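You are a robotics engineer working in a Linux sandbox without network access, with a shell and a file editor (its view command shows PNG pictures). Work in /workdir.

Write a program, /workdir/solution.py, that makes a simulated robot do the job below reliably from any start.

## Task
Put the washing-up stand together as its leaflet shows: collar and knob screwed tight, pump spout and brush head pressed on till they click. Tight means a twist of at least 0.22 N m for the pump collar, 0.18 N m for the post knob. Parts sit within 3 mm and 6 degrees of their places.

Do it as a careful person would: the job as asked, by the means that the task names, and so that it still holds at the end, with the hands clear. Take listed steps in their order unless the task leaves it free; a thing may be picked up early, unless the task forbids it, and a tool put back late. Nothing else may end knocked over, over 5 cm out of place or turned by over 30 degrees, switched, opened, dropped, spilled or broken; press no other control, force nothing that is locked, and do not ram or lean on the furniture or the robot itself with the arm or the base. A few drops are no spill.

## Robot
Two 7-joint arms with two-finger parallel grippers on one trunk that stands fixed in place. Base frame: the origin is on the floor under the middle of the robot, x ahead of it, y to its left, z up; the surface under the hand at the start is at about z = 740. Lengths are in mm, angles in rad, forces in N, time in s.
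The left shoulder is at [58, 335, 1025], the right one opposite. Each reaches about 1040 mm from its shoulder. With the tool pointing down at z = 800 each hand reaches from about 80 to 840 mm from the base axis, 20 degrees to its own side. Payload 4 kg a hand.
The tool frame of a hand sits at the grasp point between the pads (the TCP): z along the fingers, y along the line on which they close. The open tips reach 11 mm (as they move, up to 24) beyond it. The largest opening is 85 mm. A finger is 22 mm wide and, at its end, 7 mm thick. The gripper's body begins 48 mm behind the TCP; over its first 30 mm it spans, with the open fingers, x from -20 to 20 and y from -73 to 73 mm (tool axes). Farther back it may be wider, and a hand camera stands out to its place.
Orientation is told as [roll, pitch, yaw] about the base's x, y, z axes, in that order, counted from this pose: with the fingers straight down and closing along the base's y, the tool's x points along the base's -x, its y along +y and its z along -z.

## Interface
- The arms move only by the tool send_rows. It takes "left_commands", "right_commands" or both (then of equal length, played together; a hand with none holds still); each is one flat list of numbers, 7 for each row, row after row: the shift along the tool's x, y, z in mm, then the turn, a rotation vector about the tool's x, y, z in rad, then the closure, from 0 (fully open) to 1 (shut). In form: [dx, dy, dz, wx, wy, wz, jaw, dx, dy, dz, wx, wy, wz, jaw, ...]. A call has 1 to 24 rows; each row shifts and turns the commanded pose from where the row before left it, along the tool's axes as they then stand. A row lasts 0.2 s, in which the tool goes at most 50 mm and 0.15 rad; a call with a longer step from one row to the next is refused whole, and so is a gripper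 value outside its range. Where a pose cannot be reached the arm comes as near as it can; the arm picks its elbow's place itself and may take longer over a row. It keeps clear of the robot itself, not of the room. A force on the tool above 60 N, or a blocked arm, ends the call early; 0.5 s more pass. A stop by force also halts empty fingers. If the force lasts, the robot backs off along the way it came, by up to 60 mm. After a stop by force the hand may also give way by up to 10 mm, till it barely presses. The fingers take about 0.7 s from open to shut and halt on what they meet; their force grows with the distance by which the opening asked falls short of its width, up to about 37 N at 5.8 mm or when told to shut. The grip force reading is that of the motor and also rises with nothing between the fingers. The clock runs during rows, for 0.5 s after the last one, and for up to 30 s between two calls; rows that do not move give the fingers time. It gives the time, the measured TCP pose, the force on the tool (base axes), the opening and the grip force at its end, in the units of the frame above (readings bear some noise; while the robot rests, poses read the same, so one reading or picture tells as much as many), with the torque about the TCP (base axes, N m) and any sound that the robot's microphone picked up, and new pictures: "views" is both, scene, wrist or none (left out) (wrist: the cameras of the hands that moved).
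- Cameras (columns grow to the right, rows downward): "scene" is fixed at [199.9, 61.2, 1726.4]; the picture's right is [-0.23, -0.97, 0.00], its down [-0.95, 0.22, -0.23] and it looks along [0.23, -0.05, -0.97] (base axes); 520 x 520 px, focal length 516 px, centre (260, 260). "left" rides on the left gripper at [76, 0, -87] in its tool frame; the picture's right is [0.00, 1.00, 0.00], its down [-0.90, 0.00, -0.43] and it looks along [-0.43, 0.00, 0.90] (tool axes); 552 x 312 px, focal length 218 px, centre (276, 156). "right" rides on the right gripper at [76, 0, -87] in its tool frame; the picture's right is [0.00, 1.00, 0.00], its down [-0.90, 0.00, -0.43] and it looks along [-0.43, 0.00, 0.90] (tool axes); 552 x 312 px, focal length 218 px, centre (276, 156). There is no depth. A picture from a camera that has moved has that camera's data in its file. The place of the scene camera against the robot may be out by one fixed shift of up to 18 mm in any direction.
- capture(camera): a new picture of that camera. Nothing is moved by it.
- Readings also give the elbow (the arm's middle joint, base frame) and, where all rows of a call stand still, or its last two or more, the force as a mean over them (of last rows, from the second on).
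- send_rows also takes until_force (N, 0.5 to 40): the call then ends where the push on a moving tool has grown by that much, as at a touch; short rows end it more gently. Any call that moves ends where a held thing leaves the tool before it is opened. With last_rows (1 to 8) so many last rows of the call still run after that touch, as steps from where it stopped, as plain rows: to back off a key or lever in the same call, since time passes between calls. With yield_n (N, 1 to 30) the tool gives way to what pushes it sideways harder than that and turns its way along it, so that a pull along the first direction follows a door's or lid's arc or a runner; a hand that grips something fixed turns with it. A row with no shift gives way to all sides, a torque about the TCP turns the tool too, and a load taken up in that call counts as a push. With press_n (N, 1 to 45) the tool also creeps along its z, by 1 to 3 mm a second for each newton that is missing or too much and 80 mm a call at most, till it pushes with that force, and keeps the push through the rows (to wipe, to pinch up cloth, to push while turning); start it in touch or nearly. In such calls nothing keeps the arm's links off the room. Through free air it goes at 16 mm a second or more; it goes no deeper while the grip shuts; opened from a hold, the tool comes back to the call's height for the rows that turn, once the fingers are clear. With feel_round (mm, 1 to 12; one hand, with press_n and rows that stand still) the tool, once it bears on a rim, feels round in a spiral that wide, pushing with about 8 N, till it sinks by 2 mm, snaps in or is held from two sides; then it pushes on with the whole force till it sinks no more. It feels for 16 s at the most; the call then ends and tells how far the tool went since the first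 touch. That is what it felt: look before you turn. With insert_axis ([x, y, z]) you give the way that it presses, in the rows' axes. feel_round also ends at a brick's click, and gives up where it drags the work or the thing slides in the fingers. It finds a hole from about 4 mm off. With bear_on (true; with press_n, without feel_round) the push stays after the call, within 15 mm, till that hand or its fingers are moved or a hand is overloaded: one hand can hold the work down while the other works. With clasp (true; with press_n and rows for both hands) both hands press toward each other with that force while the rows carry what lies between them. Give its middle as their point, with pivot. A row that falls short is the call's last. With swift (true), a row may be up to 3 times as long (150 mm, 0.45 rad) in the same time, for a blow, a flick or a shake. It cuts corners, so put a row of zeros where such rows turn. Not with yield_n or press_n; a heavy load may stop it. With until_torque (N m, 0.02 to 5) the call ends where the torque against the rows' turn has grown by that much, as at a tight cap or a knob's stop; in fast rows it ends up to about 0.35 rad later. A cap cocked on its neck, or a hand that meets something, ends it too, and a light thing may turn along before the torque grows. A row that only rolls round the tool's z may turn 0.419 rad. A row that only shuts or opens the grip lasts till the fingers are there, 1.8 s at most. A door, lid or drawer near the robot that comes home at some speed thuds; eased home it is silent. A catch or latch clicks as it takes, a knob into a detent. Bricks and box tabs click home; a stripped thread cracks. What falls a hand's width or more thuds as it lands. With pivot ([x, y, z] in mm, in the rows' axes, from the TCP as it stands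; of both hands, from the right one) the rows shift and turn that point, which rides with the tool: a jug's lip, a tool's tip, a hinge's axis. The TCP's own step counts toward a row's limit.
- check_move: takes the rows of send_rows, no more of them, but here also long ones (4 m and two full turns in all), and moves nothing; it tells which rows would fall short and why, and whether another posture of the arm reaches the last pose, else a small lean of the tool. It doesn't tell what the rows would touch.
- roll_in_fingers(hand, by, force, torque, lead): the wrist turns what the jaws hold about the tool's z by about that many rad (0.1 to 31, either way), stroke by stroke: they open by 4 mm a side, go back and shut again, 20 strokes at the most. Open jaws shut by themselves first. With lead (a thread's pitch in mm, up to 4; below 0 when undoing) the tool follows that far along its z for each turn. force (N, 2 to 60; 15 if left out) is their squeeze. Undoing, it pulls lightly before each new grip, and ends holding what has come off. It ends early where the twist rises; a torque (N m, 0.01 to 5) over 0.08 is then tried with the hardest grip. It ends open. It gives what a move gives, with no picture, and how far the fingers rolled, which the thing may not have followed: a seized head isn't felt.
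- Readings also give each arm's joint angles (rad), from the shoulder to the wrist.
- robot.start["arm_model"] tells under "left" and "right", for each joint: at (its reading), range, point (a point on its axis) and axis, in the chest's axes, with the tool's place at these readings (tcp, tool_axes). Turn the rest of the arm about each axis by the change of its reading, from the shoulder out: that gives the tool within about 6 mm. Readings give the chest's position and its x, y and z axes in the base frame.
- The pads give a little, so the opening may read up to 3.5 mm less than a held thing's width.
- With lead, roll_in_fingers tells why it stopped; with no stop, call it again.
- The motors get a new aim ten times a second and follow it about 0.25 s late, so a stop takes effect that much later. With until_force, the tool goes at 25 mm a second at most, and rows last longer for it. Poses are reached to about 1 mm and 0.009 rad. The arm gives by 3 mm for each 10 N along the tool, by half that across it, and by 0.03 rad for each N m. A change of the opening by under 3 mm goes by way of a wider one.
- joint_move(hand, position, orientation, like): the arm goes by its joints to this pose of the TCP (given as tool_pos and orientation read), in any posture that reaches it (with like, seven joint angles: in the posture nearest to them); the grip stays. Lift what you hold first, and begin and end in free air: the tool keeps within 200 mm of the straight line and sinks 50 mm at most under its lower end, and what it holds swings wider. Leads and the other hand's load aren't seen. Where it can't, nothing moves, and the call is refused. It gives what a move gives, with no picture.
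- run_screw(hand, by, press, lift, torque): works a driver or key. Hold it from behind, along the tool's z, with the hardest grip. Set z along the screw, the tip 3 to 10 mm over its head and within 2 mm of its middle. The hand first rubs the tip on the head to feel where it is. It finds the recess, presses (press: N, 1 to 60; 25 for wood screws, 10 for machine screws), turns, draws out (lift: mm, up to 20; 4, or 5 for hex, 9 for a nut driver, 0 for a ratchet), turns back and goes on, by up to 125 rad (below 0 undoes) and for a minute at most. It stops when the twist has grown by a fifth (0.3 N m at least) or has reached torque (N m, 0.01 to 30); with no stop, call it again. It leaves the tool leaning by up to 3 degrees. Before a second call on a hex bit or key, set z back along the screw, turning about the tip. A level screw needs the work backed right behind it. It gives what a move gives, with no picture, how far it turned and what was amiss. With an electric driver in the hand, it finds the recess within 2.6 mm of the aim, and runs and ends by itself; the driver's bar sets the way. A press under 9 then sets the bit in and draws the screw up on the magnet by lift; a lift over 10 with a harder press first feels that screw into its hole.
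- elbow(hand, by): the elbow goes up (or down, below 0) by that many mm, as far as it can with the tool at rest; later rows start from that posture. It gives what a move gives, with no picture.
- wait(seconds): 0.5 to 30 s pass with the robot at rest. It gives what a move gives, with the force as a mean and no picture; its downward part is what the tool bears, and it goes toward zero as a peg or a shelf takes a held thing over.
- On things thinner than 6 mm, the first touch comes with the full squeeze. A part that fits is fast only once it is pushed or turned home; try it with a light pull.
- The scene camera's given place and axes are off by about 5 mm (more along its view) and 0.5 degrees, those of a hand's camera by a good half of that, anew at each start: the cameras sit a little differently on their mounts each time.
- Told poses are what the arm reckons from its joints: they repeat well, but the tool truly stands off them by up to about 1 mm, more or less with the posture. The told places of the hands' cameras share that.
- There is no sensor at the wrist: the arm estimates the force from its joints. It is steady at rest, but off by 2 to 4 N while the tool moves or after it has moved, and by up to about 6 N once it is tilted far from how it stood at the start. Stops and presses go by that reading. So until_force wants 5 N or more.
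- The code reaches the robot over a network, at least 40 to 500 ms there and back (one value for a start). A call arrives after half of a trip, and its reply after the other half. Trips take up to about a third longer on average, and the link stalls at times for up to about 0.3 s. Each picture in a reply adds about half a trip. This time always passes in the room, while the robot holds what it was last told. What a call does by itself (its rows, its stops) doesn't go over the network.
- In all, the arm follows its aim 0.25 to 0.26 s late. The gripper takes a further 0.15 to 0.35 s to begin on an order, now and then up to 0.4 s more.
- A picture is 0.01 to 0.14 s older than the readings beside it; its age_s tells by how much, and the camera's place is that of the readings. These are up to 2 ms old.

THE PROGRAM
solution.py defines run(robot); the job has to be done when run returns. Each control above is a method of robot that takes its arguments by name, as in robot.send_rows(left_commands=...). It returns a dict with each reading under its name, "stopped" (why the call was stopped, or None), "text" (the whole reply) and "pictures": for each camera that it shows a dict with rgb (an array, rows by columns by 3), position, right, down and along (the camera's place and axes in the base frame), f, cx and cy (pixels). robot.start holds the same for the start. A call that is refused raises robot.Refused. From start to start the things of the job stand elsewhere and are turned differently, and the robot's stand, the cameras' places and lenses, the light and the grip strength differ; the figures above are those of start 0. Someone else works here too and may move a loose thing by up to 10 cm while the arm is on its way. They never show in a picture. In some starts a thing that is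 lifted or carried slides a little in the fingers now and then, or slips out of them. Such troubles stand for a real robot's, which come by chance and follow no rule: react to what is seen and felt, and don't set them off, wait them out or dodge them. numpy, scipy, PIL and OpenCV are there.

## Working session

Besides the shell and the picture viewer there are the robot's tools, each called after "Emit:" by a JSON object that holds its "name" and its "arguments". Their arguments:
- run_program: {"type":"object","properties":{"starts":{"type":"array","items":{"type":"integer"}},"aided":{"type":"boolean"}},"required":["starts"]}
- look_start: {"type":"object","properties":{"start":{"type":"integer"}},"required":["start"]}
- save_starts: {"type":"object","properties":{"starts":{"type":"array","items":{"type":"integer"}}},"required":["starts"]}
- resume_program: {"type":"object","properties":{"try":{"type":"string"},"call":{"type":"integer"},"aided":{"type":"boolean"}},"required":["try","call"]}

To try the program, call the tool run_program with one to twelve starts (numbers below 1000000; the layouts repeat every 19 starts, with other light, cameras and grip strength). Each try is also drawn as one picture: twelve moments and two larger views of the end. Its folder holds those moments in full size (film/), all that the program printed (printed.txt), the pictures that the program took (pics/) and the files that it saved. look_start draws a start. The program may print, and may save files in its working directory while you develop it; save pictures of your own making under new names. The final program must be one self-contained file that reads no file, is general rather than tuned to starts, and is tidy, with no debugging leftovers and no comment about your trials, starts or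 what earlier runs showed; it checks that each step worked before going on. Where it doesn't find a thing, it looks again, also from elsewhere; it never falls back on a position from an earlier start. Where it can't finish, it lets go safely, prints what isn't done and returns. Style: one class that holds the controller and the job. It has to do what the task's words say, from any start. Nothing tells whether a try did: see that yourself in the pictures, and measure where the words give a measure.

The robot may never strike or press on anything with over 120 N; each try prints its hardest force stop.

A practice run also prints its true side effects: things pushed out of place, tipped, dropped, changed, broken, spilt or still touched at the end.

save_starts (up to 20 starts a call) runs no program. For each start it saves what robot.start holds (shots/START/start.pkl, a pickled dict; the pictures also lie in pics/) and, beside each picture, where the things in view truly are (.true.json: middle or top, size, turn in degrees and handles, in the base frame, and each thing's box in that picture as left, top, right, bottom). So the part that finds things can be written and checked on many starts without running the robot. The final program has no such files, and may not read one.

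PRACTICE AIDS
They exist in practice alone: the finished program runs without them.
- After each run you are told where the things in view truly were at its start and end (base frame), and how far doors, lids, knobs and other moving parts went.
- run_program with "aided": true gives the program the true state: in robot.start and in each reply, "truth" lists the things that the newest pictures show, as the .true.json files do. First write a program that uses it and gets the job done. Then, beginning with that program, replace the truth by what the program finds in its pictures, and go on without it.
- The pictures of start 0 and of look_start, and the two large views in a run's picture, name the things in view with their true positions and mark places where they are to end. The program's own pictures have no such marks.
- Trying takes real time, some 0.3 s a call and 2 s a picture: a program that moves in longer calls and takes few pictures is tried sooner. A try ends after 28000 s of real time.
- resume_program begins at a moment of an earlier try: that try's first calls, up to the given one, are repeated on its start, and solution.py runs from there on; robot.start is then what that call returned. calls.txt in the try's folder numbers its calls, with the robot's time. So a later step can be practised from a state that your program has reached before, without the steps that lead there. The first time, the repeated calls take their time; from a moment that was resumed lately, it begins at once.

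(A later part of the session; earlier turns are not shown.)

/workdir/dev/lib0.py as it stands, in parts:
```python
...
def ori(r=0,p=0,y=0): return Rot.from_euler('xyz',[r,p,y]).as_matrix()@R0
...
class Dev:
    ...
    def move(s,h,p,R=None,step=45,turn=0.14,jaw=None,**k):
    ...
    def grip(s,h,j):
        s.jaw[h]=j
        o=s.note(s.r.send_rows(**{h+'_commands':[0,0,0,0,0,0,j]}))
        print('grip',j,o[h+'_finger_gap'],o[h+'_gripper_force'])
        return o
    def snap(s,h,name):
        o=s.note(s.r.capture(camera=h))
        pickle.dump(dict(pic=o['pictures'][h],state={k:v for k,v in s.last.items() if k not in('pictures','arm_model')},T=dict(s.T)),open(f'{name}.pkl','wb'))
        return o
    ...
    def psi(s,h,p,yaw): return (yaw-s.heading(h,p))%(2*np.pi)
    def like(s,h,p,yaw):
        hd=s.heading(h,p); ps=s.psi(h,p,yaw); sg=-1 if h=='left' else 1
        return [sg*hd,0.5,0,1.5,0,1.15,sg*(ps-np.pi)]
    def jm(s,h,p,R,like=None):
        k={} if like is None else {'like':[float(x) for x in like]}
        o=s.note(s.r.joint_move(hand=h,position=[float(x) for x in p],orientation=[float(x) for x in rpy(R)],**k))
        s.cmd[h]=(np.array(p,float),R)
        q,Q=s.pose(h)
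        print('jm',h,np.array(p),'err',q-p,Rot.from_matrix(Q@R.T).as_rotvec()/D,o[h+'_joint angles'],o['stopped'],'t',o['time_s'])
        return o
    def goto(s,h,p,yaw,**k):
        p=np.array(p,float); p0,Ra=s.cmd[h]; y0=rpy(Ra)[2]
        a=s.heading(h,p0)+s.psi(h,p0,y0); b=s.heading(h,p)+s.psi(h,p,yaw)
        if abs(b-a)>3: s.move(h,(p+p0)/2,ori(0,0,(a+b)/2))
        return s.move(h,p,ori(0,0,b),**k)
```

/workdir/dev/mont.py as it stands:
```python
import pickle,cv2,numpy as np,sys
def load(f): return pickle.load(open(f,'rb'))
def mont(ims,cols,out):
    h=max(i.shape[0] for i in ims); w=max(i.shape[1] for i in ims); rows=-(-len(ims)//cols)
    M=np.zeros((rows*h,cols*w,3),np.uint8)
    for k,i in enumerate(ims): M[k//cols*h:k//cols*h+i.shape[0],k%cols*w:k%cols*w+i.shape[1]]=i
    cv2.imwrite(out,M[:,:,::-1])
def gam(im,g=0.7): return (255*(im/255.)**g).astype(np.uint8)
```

View /tmp/a.png

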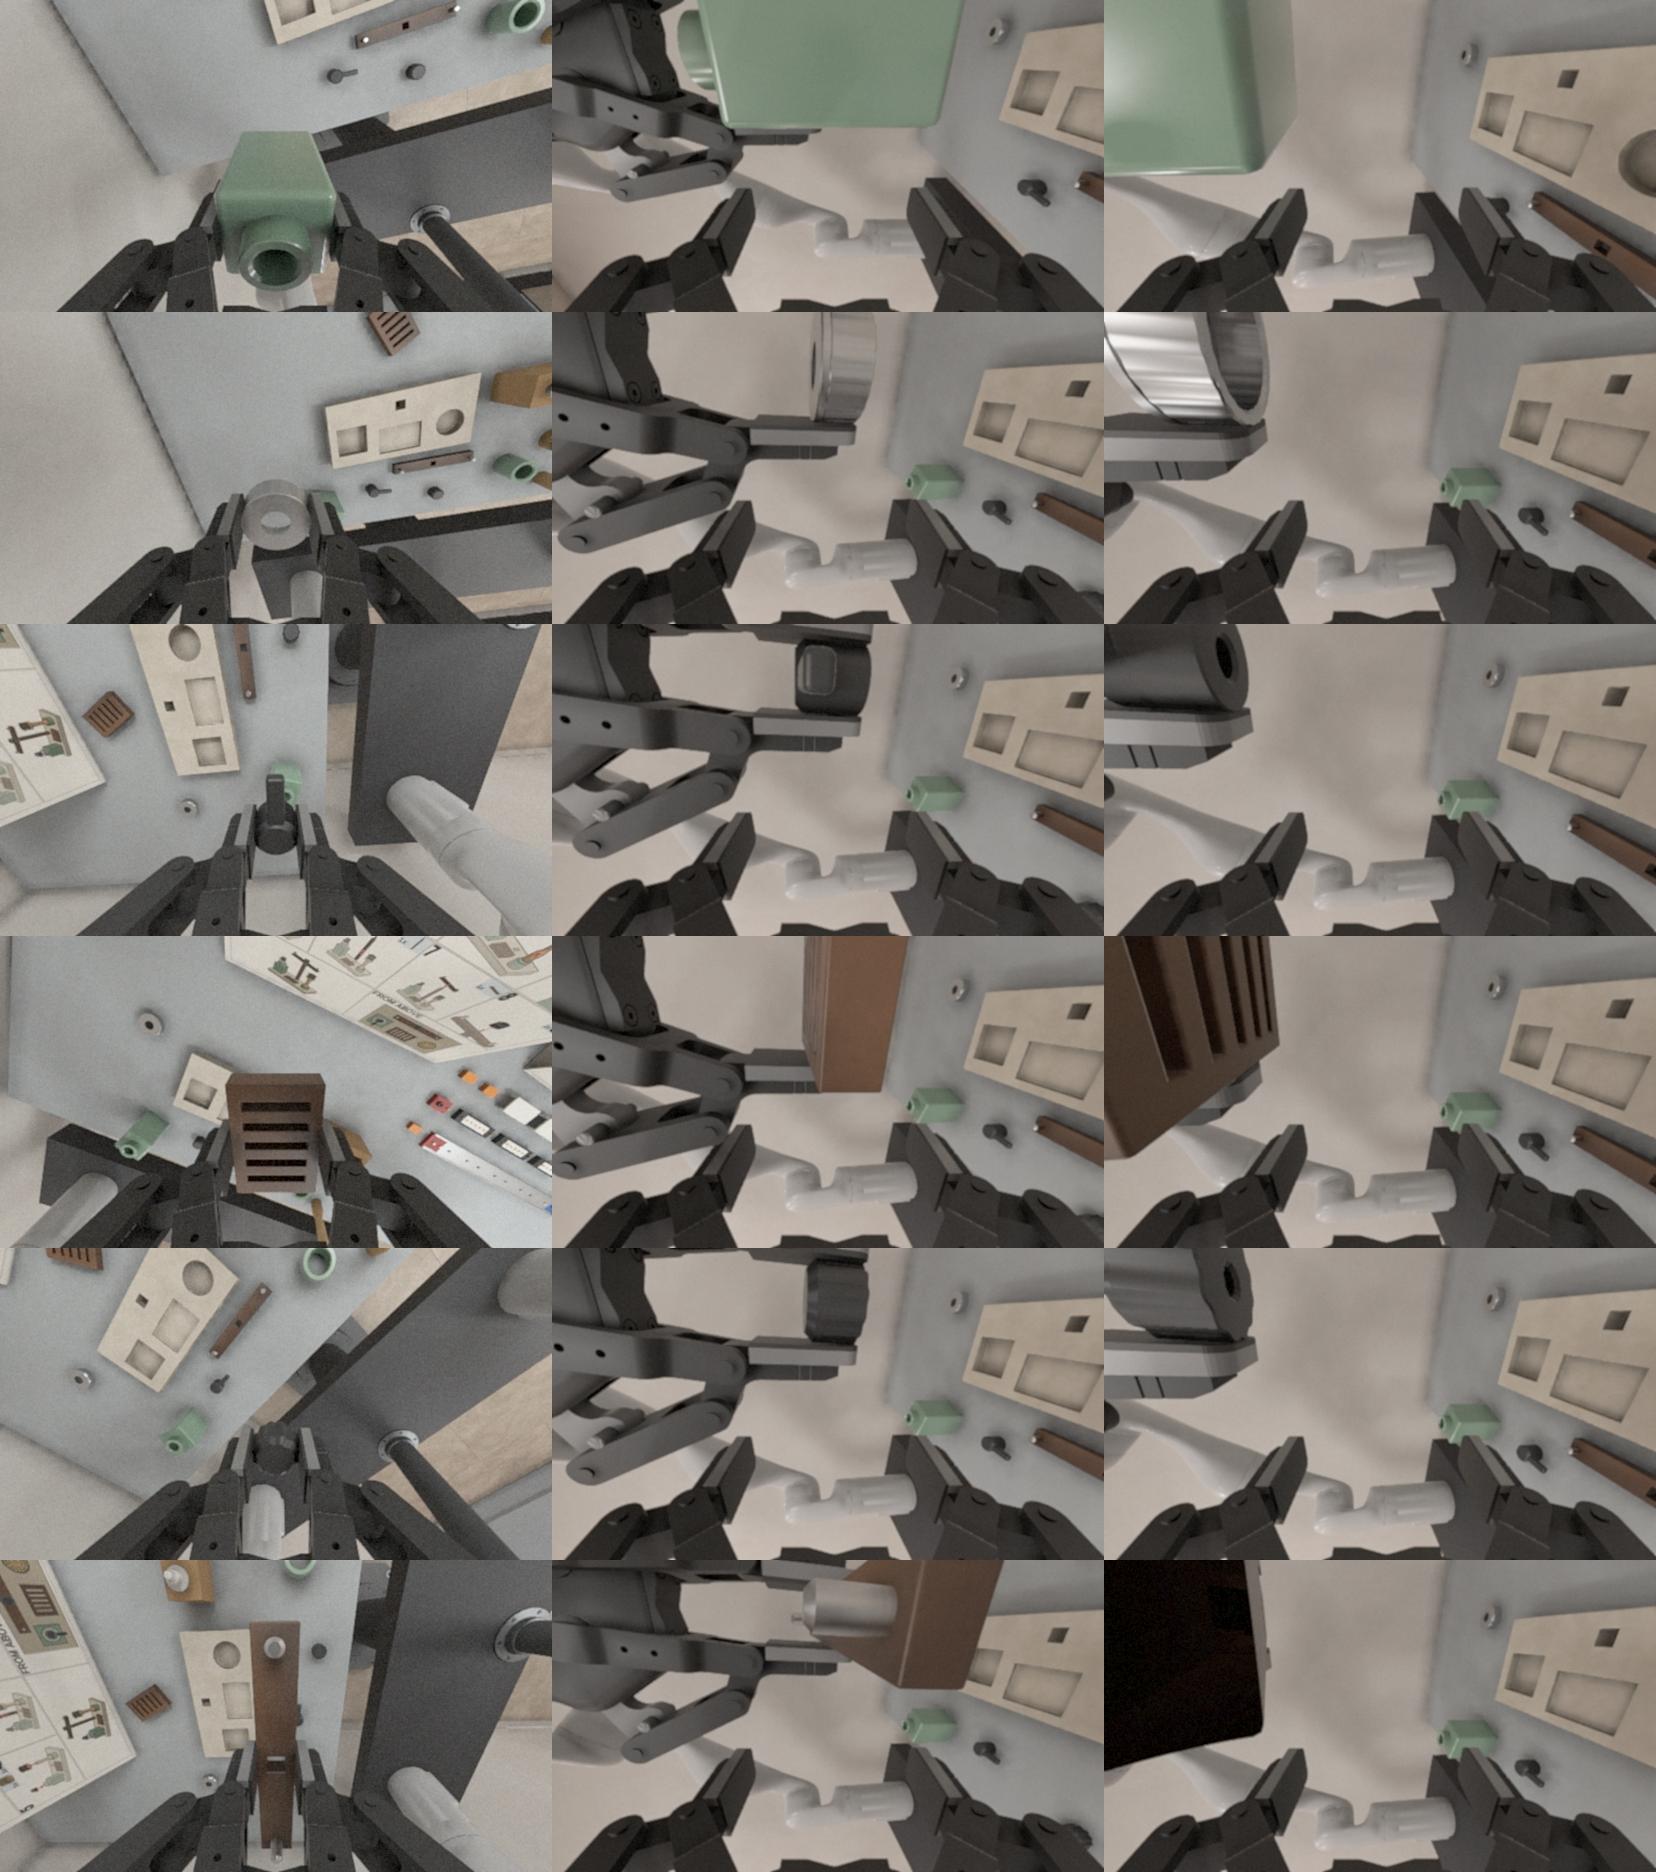

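```bash
cd /workdir/runs/004_start9; python3 -c "
import sys; sys.path.insert(0,'/workdir/dev')
from mont import *
ims=[]
for k in ['handle','pot','head','post','insert']:
    for s in ('ade' if k!='insert' else 'abc'): ims.append(gam(load(f'{k}_{s}.pkl')['pic']['rgb']))
mont(ims,3,'/tmp/a.png')
s=load('insert_b.pkl')['state']; print({k:v for k,v in s.items() if k.startswith('right')})
"; ls film
```

```text
{'right_tool_pos': [498.8, -85.9, 877.9], 'right_orientation': [0.035, -0.047, -1.557], 'right_force': [-3.5, -6.1, 56.5], 'right_torque': [-2.12, -0.19, 0.1], 'right_finger_gap': 36.0, 'right_gripper_force': 0.0, 'right_joint angles': [0.106, 0.75, -0.749, 1.548, 0.621, 1.087, 0.56], 'right_elbow': [343.1, -307.1, 1335.1], 'right_mean force': [-0.14, 1.35, 0.22], "right joints allow a turn about the tool's z of": [5.061, -2.793]}
00_0s.png
01_21s.png
02_43s.png
03_59s.png
04_78s.png
05_101s.png
06_124s.png
07_156s.png
08_184s.png
09_220s.png
10_276s.png
11_316s.png
```

View /tmp/a.png

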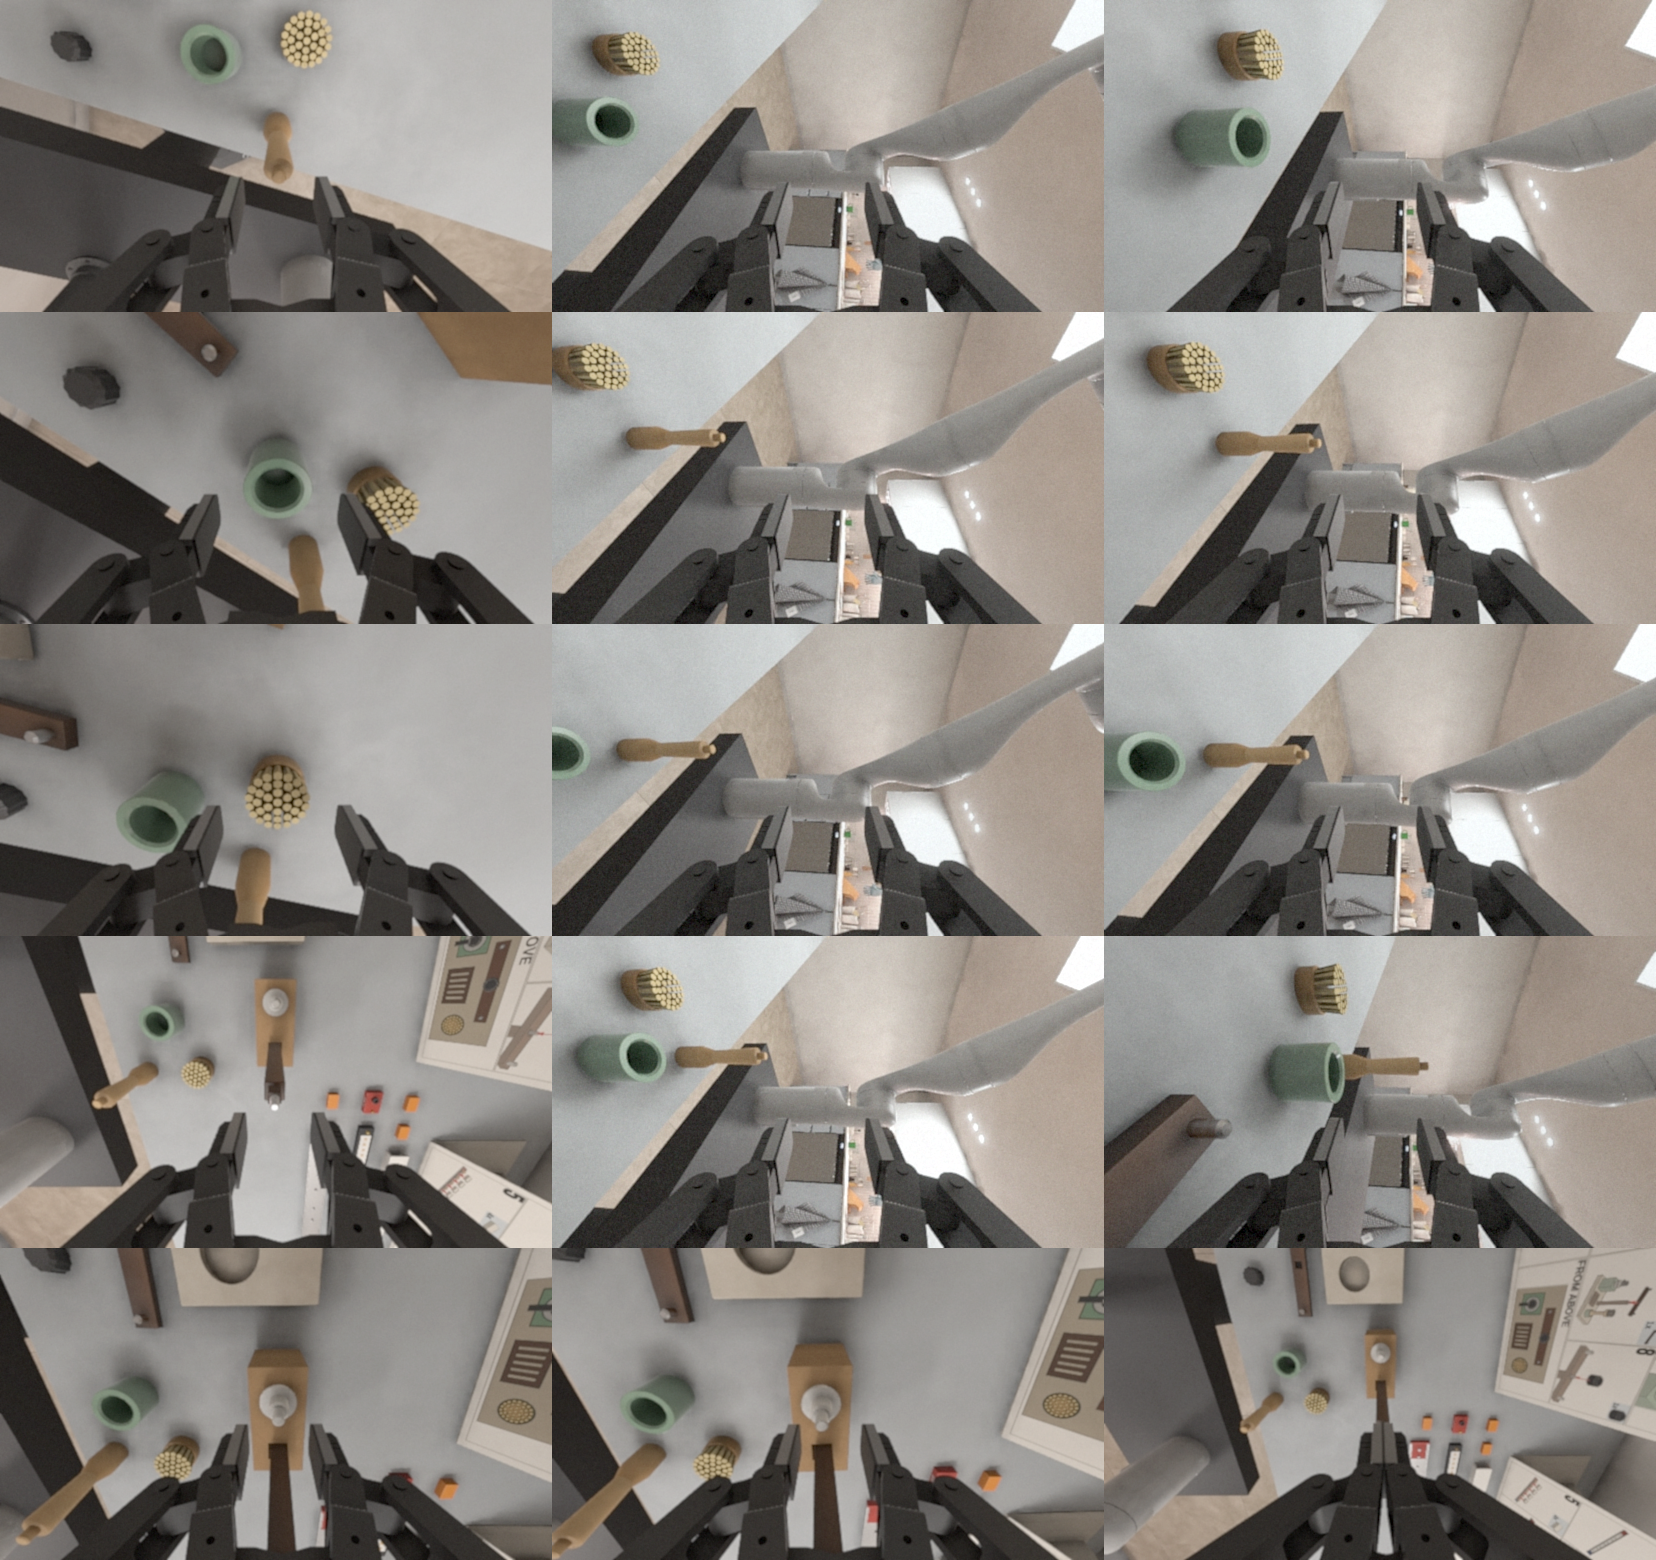

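```bash
cd /workdir; cat dev/lib0.py - > solution.py <<'E'
def run(robot):
    d=Dev(robot); T=dict(d.T)
    spec={'brush handle':(835,20,30),'brush pot':(775,46,30),'brush head':(762,43,30),'square post':(930,16,90),'pump insert':(850,14,30)}
    h='right';v='left'
    a=-50*D
    z=np.array([np.cos(a),np.sin(a),0.]); x=np.array([-np.sin(a),np.cos(a),0]); RV=np.column_stack([x,np.cross(z,x),z])
    al=RV@np.array([-0.2,0,0.98])
    S=np.array([520,-180,1120.])
    def view(dist,zc): return np.array([S[0],S[1],zc])-dist*al-RV@np.array([76,0,-87.])
    d.jm(h,[400,-330,1050],ori(0,0,np.pi),d.like(h,[400,-330,1050],np.pi))
    b=np.array(T['stand base']['centre'])
    d.jm(v,[400,200,1050],ori(0,0,np.pi),d.like(v,[400,200,1050],np.pi))
    k=0
    for (dx,dy,zz,yw) in [(0,0,900,180),(-10,80,800,180),(-10,0,800,180),(-10,-60,830,180),(0,0,900,90),(0,0,810,90),(0,0,900,10),(40,0,800,10)]:
        d.goto(v,[b[0]+dx,b[1]+dy,zz],yw*D); d.snap(v,f'base{k}'); k+=1
    d.move(v,[400,150,1080])
    d.jm(v,view(300,1100),RV)
    for n in spec:
        t=T[n]; zg,w,sym=spec[n]; c=np.array(t['centre']); yw=t['yaw']*D; key=n.split()[1]
        if key in('insert','post'): sym=180
        yw=min([yw+k*sym*D for k in range(360//sym)],key=lambda y:abs(d.psi(h,c,y)-np.pi))
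        d.jaw[h]=1-(w+22)/85
        d.goto(h,[c[0],c[1],1050],yw)
        R=ori(0,0,yw)
        if key=='insert': R=ori(0,-20*D,yw)
        d.move(h,[c[0],c[1],t['foot_top_z'][1]+25],R); d.snap(h,key+'_a')
        d.move(h,[c[0],c[1],zg],step=15); d.snap(h,key+'_b')
        d.grip(h,1)
        d.move(h,[c[0],c[1],1120],step=30); d.snap(h,key+'_c')
        d.goto(h,S,a)
        if key=='insert': d.move(h,S,ori(0,-20*D,a))
        zb=S[2]-(zg-t['foot_top_z'][0]); zt=S[2]+t['foot_top_z'][1]-zg
        d.move(v,view(85,(zb+zt)/2-8)); d.snap(v,key+'_d')
        d.move(v,view(60,zb-48)); d.snap(v,key+'_e')
        if t['size'][2]>60: d.move(v,view(70,zt-35)); d.snap(v,key+'_f')
        d.move(v,view(300,1100))
        if key=='head':
            d.goto(h,S,a-np.pi/2); d.move(v,view(240,1200)); d.snap(v,'gripper'); d.move(v,view(300,1100))
        d.goto(h,[c[0],c[1],1120],yw)
        d.move(h,[c[0],c[1],1120],R)
        d.move(h,[c[0],c[1],zg+(80 if key in('insert','post') else 10)],step=30)
        d.move(h,[c[0],c[1],zg],step=5,until_force=8)
        d.grip(h,1-(w+22)/85)
        d.move(h,[c[0],c[1],1050])
    c=np.array(T['square post']['centre']); yw=T['square post']['yaw']*D
    for off in (70,62,56,50,44):
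        d.move(h,[c[0],c[1]+off,930],ori(0,0,yw))
        o=d.move(h,[c[0],c[1]+off,850],step=4,until_force=6); print('probe',off,o['right_tool_pos'],o['right_force'],o['right_torque'])
        d.move(h,[c[0],c[1]+off,930])
    print(o['text'])
E
```

```text
(no output)
```

Emit:
{"name": "run_program", "arguments": {"starts": [9], "aided": true}}

```text
start 9: the program crashed; ended at 35 s after 20 calls; force stops 0; side effects: none; picture: runs/005_start9/film.png
truly, at the start (base frame, mm): stand base middle [467.0, 109.0, 753.0], turned -89.0 degrees; soap flask middle [322.0, 260.0, 787.0], turned -107.0 degrees; pump insert middle [493.0, -85.0, 798.0], turned -89.0 degrees; sponge grid middle [623.0, 117.0, 748.0], turned -150.0 degrees; brush pot middle [334.0, -113.0, 761.0], turned 73.0 degrees; brush handle middle [286.0, -193.0, 801.0], turned 20.0 degrees; square post middle [495.0, -141.0, 867.0], turned -89.0 degrees; cloth bar middle [370.0, 35.0, 753.0], turned -90.0 degrees; pump collar middle [532.0, 319.0, 748.0], turned -131.0 degrees; pump spout middle [329.0, 142.0, 752.0], turned -4.0 degrees; brush head middle [373.0, -188.0, 758.0], turned 17.0 degrees; post knob middle [295.0, 21.0, 749.0], turned 43.0 degrees; packing block middle [494.0, -113.0, 775.0], turned -89.0 degrees; link piece middle [595.0, -245.0, 747.0], turned -90.0 degrees
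truly, at the end (base frame, mm): stand base middle [465.0, 79.0, 753.0], turned -89.0 degrees; soap flask middle [322.0, 260.0, 787.0], turned -107.0 degrees; pump insert middle [493.0, -85.0, 798.0], turned -89.0 degrees; sponge grid middle [623.0, 117.0, 748.0], turned -150.0 degrees; brush pot middle [334.0, -113.0, 761.0], turned 73.0 degrees; brush handle middle [286.0, -193.0, 801.0], turned 20.0 degrees; square post middle [495.0, -141.0, 867.0], turned -89.0 degrees; cloth bar middle [370.0, 35.0, 753.0], turned -90.0 degrees; pump collar middle [532.0, 319.0, 748.0], turned -131.0 degrees; pump spout middle [329.0, 142.0, 752.0], turned -4.0 degrees; brush head middle [373.0, -188.0, 758.0], turned 17.0 degrees; post knob middle [295.0, 21.0, 749.0], turned 43.0 degrees; packing block middle [494.0, -113.0, 775.0], turned -89.0 degrees; link piece middle [595.0, -245.0, 747.0], turned -90.0 degrees; lamp module middle [665.0, -348.0, 751.0], turned -90.0 degrees; power block middle [665.0, -247.0, 751.0], turned -90.0 degrees
jm right [ 400 -330 1050] err [ 0.2  0.  -0.3] [ 0.23 -0.11  0.09] [-0.305, 0.101, -0.332, 1.747, 0.031, 1.297, -0.03] None t 8.1
jm left [ 400  200 1050] err [0.4 0.3 0.4] [-0.11 -0.11 -0.21] [0.182, 0.152, -0.209, 1.684, 0.031, 1.307, -0.393] None t 18.4
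move left [467. 109. 900.] err [ 0.2 -0.1 -1. ] [0.11 0.23 0.03] F [0.4, 1.2, -0.6] t 20.0
move left [457. 189. 800.] err [-0.2  0.  -0.1] [-0.11 -0.    0.02] F [0.6, 0.9, 1.3] t 21.4
move left [457. 109. 800.] err [ 0.3 -0.1  0.3] [0.06 0.   0.09] F [-0.6, 1.0, -0.7] t 22.6
move left [457.  49. 830.] err [0.  0.3 0. ] [ 0.   -0.11  0.09] F [1.5, 1.5, 1.3] t 23.8
move left [467. 109. 900.] err [-0.1  0.5 -0.7] [ 0.23 -0.   -0.45] F [0.8, 0.0, 0.7] t 27.1
move left [467. 109. 810.] err [-0.6 -0.1 -0.9] [0.11 0.11 0.01] F [-0.6, 1.2, 0.2] t 28.3
move left [467. 109. 900.] err [ 0.4 -0.1 -0.2] [-0.04  0.23 -0.09] F [1.8, 0.5, -0.9] t 31.1
move left [507. 109. 800.] err [-0.5  0.1 -0.7] [-0.04  0.23 -0.09] F [0.2, 0.3, 0.0] t 32.5
move left [ 400  150 1080] err [ 0.3 -0.1 -0.1] [-0.18 -0.32 -0.09] F [0.1, 0.8, -1.0] t 34.8
Traceback (most recent call last):
  File "solution.py", line 85, in run
    d.jm(v,view(300,1100),RV)
    ~~~~^^^^^^^^^^^^^^^^^^^^^
  File "solution.py", line 59, in jm
    o=s.note(s.r.joint_move(hand=h,position=[float(x) for x in p],orientation=[float(x) for x in rpy(R)],**k))
             ~~~~~~~~~~~~~~^^^^^^^^^^^^^^^^^^^^^^^^^^^^^^^^^^^^^^^^^^^^^^^^^^^^^^^^^^^^^^^^^^^^^^^^^^^^^^^^^^
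Refused: it found no way there; nothing moved
```

```bash
cd /workdir/runs/005_start9; python3 -c "
import sys; sys.path.insert(0,'/workdir/dev')
from mont import *
ims=[]
for k in range(8):
    d=load(f'base{k}.pkl'); print(k,d['T']['stand base']['centre'],d['state']['left_tool_pos']); ims.append(gam(d['pic']['rgb']))
mont(ims,3,'/tmp/a.png')
"
cd /workdir; sed -i 's/view(300,1100)/view(180,1100)/g; s/S=np.array(\[520,-180,1120.\])/S=np.array([560,-200,1080.])/; s/view(240,1200)/view(200,1160)/; s/1120/1080/g; s/    for (dx,dy,zz,yw) in \[.*\]:/    for (dx,dy,zz,yw) in []:/' solution.py; grep -n "view(" solution.py | head -3
```

```text
0 [467.0, 109.0, 753.0] [467.2, 108.9, 899.0]
1 [465.0, 79.0, 753.0] [456.8, 189.0, 799.9]
2 [465.0, 79.0, 753.0] [457.3, 108.9, 800.3]
3 [465.0, 79.0, 753.0] [457.0, 49.3, 830.0]
4 [465.0, 79.0, 753.0] [466.9, 109.5, 899.3]
5 [465.0, 79.0, 753.0] [466.4, 108.9, 809.1]
6 [465.0, 79.0, 753.0] [467.4, 108.9, 899.8]
7 [465.0, 79.0, 753.0] [506.5, 109.1, 799.3]
77:    def view(dist,zc): return np.array([S[0],S[1],zc])-dist*al-RV@np.array([76,0,-87.])
85:    d.jm(v,view(180,1100),RV)
101:        d.move(v,view(85,(zb+zt)/2-8)); d.snap(v,key+'_d')
```

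View /tmp/a.png

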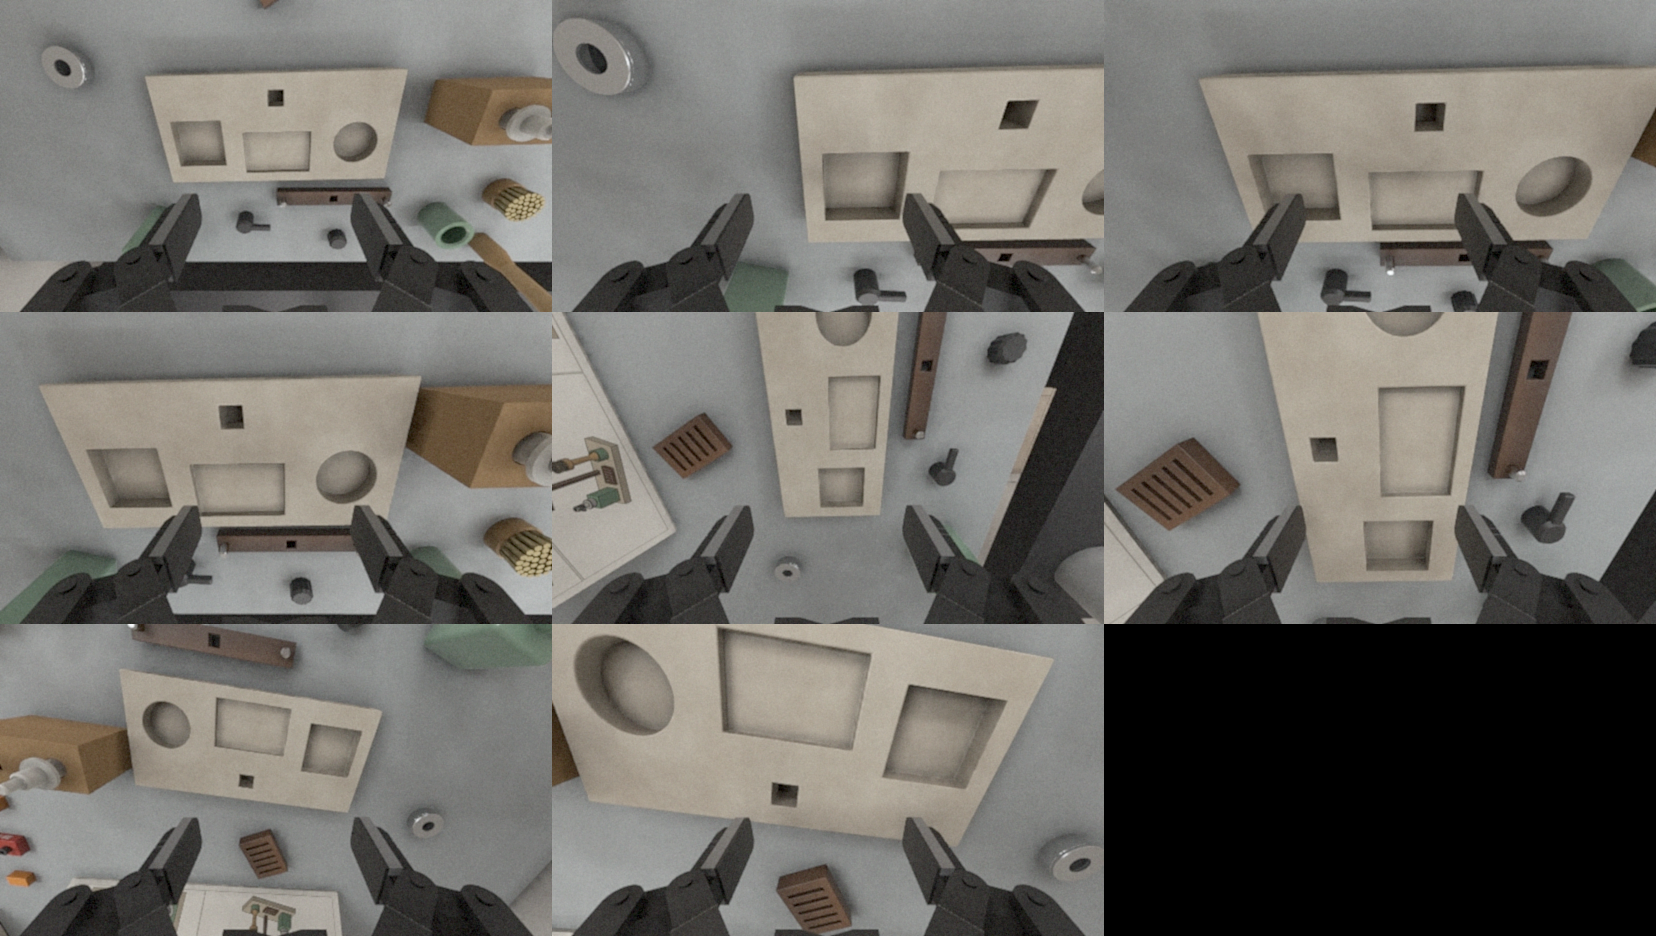

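Emit:
{"name": "run_program", "arguments": {"starts": [9], "aided": true}}

```text
start 9: the program ran to its end; ended at 198 s after 130 calls; force stops 3, the hardest at 63 N; side effects: none; picture: runs/006_start9/film.png
truly, at the start (base frame, mm): stand base middle [467.0, 109.0, 753.0], turned -89.0 degrees; soap flask middle [322.0, 260.0, 787.0], turned -107.0 degrees; pump insert middle [493.0, -85.0, 798.0], turned -89.0 degrees; sponge grid middle [623.0, 117.0, 748.0], turned -150.0 degrees; brush pot middle [334.0, -113.0, 761.0], turned 73.0 degrees; brush handle middle [286.0, -193.0, 801.0], turned 20.0 degrees; square post middle [495.0, -141.0, 867.0], turned -89.0 degrees; cloth bar middle [370.0, 35.0, 753.0], turned -90.0 degrees; pump collar middle [532.0, 319.0, 748.0], turned -131.0 degrees; pump spout middle [329.0, 142.0, 752.0], turned -4.0 degrees; brush head middle [373.0, -188.0, 758.0], turned 17.0 degrees; post knob middle [295.0, 21.0, 749.0], turned 43.0 degrees; packing block middle [494.0, -113.0, 775.0], turned -89.0 degrees; link piece middle [595.0, -245.0, 747.0], turned -90.0 degrees
truly, at the end (base frame, mm): stand base middle [467.0, 109.0, 753.0], turned -89.0 degrees; pump insert middle [492.0, -85.0, 798.0], turned -86.0 degrees; sponge grid middle [623.0, 117.0, 748.0], turned -150.0 degrees; brush pot middle [334.0, -114.0, 761.0], turned 73.0 degrees; brush handle middle [286.0, -193.0, 801.0], turned 20.0 degrees; square post middle [354.0, -76.0, 748.0], turned -125.0 degrees; cloth bar middle [370.0, 35.0, 753.0], turned -90.0 degrees; pump collar middle [532.0, 319.0, 748.0], turned -131.0 degrees; pump spout middle [329.0, 142.0, 752.0], turned -4.0 degrees; brush head middle [373.0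, -188.0, 758.0], turned 17.0 degrees; post knob middle [295.0, 21.0, 749.0], turned 43.0 degrees; packing block middle [493.0, -113.0, 775.0], turned -89.0 degrees; link piece middle [595.0, -245.0, 747.0], turned -90.0 degrees; power block middle [665.0, -247.0, 751.0], turned -90.0 degrees; link piece middle [735.0, -250.0, 747.0], turned -90.0 degrees; stand leaflet middle [801.0, 44.0, 873.0], turned -85.0 degrees
 929.8] [-0.5, 1.1, -1.2] [-0.18, -0.03, -0.08]
move right [495. -79. 930.] err [-0.8  2.8  0.6] [-0.06 -0.06 -0.29] F [0.6, 6.9, -0.2] t 189.3
move right [495. -85. 930.] err [-1.   6.1  1.7] [-0.29 -0.   -0.73] F [0.2, 13.6, -0.1] t 190.1
STOP stopped in row 4 (right hand): the force on the tool changed by as much as was asked (hand on the other arm); the commanded pose now lies on the row's line, as far along as the tool got
probe 56 [493.3, -78.1, 927.1] [-0.5, 1.9, -0.9] [-0.23, -0.02, -0.08]
move right [495. -85. 930.] err [-0.5  2.3  0.1] [-0.17 -0.06 -0.34] F [0.0, 6.9, -1.1] t 192.3
move right [495. -91. 930.] err [0.2 5.3 1.2] [-0.4  -0.23 -1.01] F [-0.5, 12.9, -0.8] t 193.2
STOP stopped in row 4 (right hand): the force on the tool changed by as much as was asked (hand on the other arm); the commanded pose now lies on the row's line, as far along as the tool got
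probe 50 [495.7, -85.6, 926.3] [-1.1, 1.8, 0.4] [-0.19, -0.09, 0.04]
move right [495. -91. 930.] err [-0.3  2.   0.2] [-0.   -0.11 -0.17] F [2.0, 5.7, -1.1] t 195.3
move right [495. -97. 930.] err [-0.8  5.6  1.2] [-0.4  -0.41 -0.78] F [0.3, 12.8, -1.8] t 196.2
STOP stopped in row 3 (right hand): the force on the tool changed by as much as was asked (hand on the other arm); the commanded pose now lies on the row's line, as far along as the tool got
probe 44 [494.7, -91.0, 928.0] [1.0, 1.5, -0.7] [-0.17, 0.21, 0.05]
move right [495. -97. 930.] err [-0.5  2.4 -0.2] [-0.06 -0.06 -0.17] F [0.6, 5.8, -2.1] t 198.3
time_s: 197.5
left_tool_pos: [458.6, -168.2, 976.4]
left_orientation: [1.807, -0.223, -2.449]
left_force: [-2.5, 1.2, 1.0]
left_torque: [0.18, -0.42, 0.27]
left_finger_gap: 85.2
left_gripper_force: 0.1
left_joint angles: [0.478, 1.264, -0.639, 2.145, 0.243, -1.881, -1.147]
left_elbow: [417.9, 152.1, 1155.8]
right_tool_pos: [494.7, -91.0, 928.0]
right_orientation: [0.004, -0.011, -1.571]
right_force: [1.0, 1.5, -0.7]
right_torque: [-0.17, 0.21, 0.05]
right_finger_gap: 36.0
right_gripper_force: 0.1
right_joint angles: [0.017, 0.707, -0.862, 1.491, 0.567, 1.208, 0.604]
right_elbow: [330.1, -332.9, 1348.1]
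right joints allow a turn about the tool's z of: [5.061, -2.793]
chest position: [0.1, 0.1, 1024.9]
chest axes: [[1.0, 0.0, 0.0], [0.0, 1.0, 0.0], [0.0, 0.0, 1.0]]
stops so far: 14, the hardest at 63 N
stopped in row 3 (right hand): the force on the tool changed by as much as was asked (hand on the other arm); the commanded pose now lies on the row's line, as far along as the tool got
```

```bash
cd /workdir/runs/006_start9; grep -n -E "STOP|grip" printed.txt | cut -c1-150 | head -24; python3 -c "
import sys; sys.path.insert(0,'/workdir/dev')
from mont import *
ims=[]
for k in ['handle_d','handle_e','handle_f','pot_d','head_d','head_e','insert_d','insert_e','insert_f','post_d','post_f','gripper']:
    ims.append(gam(load(f'{k}.pkl')['pic']['rgb']))
mont(ims,3,'/tmp/a.png')
"
```

```text
8:grip 1 21.2 25.8
19:grip 0.5058823529411764 42.3 0.1
22:STOP stopped in row 5 (left hand): the arm was blocked (hand on the other arm); the commanded pose is now the measured one
23:STOP stopped in row 11 (left hand): the arm was blocked (hand on the other arm); the commanded pose is now the measured one
24:grip 1 0.0 20.9
27:STOP stopped in row 3 (left hand): the force on the tool passed its limit at 60 N (the readings are from after the stop); the commanded pose is now
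30:STOP stopped in row 9 (right hand): the arm was blocked (hand on the other arm); the commanded pose is now the measured one
31:STOP stopped in row 4 (left hand): the force on the tool passed its limit at 60 N (the readings are from after the stop); the commanded pose is now
34:grip 0.19999999999999996 68.3 0.1
39:grip 1 0.0 21.0
52:grip 0.23529411764705888 65.3 0.0
53:STOP stopped in row 7 (left hand): the arm was blocked (hand on the other arm); the commanded pose is now the measured one
57:grip 1 16.0 26.4
62:STOP stopped in row 5 (left hand): the arm was blocked (hand on the other arm); the commanded pose is now the measured one
64:STOP stopped in row 5 (right hand): the arm was blocked (hand on the other arm); the commanded pose is now the measured one
68:grip 0.5529411764705883 36.7 0.0
70:STOP stopped in row 2 (right hand): the arm was blocked (hand on the other arm); the commanded pose is now the measured one
71:STOP stopped in row 4 (left hand): the arm was blocked (hand on the other arm); the commanded pose is now the measured one
73:grip 1 0.0 20.6
74:STOP stopped in row 8 (left hand): the arm was blocked (hand on the other arm); the commanded pose is now the measured one
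77:STOP stopped in row 3 (left hand): the force on the tool passed its limit at 63 N (the readings are from after the stop) (hand on the other arm); t
78:STOP stopped in row 5 (left hand): the arm was blocked (hand on the other arm); the commanded pose is now the measured one
83:STOP stopped in row 5 (left hand): the arm was blocked (hand on the other arm); the commanded pose is now the measured one
84:STOP stopped in row 22 (right hand): the force on the tool changed by as much as was asked (hand on the other arm); the commanded pose now lies on 
```

View /tmp/a.png

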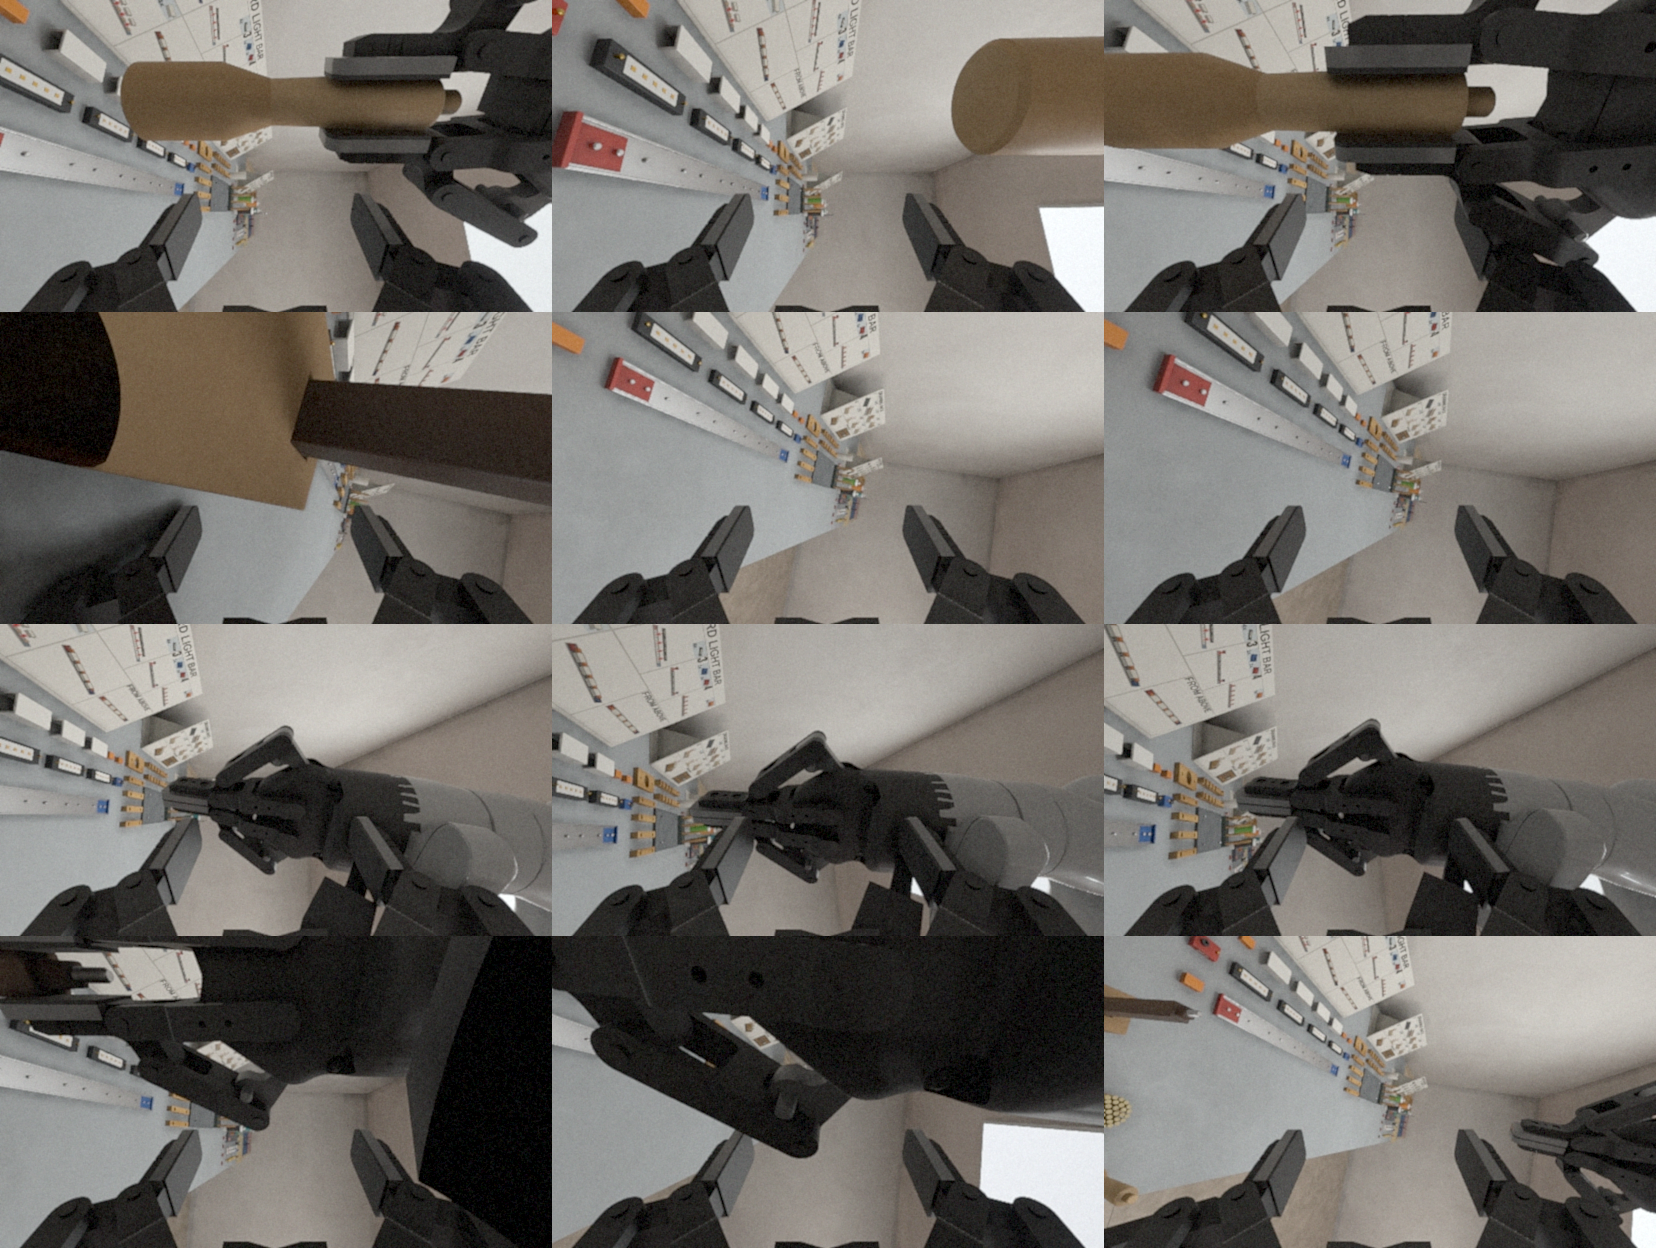

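```bash
cd /workdir; cat dev/lib0.py - > solution.py <<'E'
def run(robot):
    d=Dev(robot); T=dict(d.T)
    spec={'brush pot':(778,46,30),'brush head':(762,43,30),'pump insert':(852,14,30),'square post':(925,16,90)}
    h='left';v='right'; sg=1
    z=np.array([0,sg,0.]); x=np.array([1.,0,0]); RV=np.column_stack([x,np.cross(z,x),z])
    S=np.array([480,60,1060.])
    def view(dist,zc): return np.array([S[0]+min(dist,150)*0.25,S[1]-sg*dist,zc])-RV@np.array([76,0,-87.])
    d.jm(h,[400,sg*300,1050],ori(0,0,np.pi),d.like(h,[400,sg*300,1050],np.pi))
    d.jm(v,view(360,1040),RV)
    d.move(v,view(560,1100))
    c=np.array(T['square post']['centre']); yw=T['square post']['yaw']*D
    d.goto(h,[c[0],c[1]+70,1020],yw)
    for off in (70,62,56,50,44):
        d.move(h,[c[0],c[1]+off,920],ori(0,0,yw))
        o=d.move(h,[c[0],c[1]+off,850],step=4,until_force=6); print('probe',off,o['left_tool_pos'],o['left_force'],o['left_torque'])
        d.move(h,[c[0],c[1]+off,920])
    d.move(h,[c[0],c[1]+70,1020])
    for n in spec:
        t=T[n]; zg,w,sym=spec[n]; c=np.array(t['centre']); yw=t['yaw']*D; key=n.split()[1]
        if key not in('insert','post'): yw=min([yw+k*sym*D for k in range(360//sym)],key=lambda y:abs(d.psi(h,c,y)-np.pi))
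        d.jaw[h]=1-(w+22)/85
        d.goto(h,[c[0],c[1],1010],yw)
        R=ori(0,0,yw)
        if key=='insert': R=ori(0,-20*D,yw)
        d.move(h,[c[0],c[1],t['foot_top_z'][1]+25],R); d.snap(h,key+'_a')
        d.move(h,[c[0],c[1],zg],step=15); d.snap(h,key+'_b')
        d.grip(h,1)
        d.move(h,[c[0],c[1],1010],step=30); d.snap(h,key+'_c')
        d.goto(h,S,np.pi/2)
        if key=='insert': d.move(h,S,ori(0,-20*D,np.pi/2))
        zb=S[2]-(zg-t['foot_top_z'][0]); zt=S[2]+t['foot_top_z'][1]-zg
        d.move(v,view(250,1100))
        d.move(v,view(90,(zb+zt)/2-8)); d.snap(v,key+'_d')
        if t['size'][2]>60: d.move(v,view(85,S[2]-25)); d.snap(v,key+'_f')
        if key=='post': d.move(h,S+[0,0,140]); zb+=140
        d.move(v,view(60,zb-48)); d.snap(v,key+'_e')
        if key=='post': break
        d.move(v,view(200,1060))
        d.move(v,view(560,1100))
        d.goto(h,[c[0],c[1],1010],yw)
        d.move(h,[c[0],c[1],1010],R)
        d.move(h,[c[0],c[1],zg+(80 if key in('insert','post') else 10)],step=30)
        d.move(h,[c[0],c[1],zg],step=5,until_force=8)
        d.grip(h,1-(w+22)/85)
        d.move(h,[c[0],c[1],1010])
E
```

```text
(no output)
```

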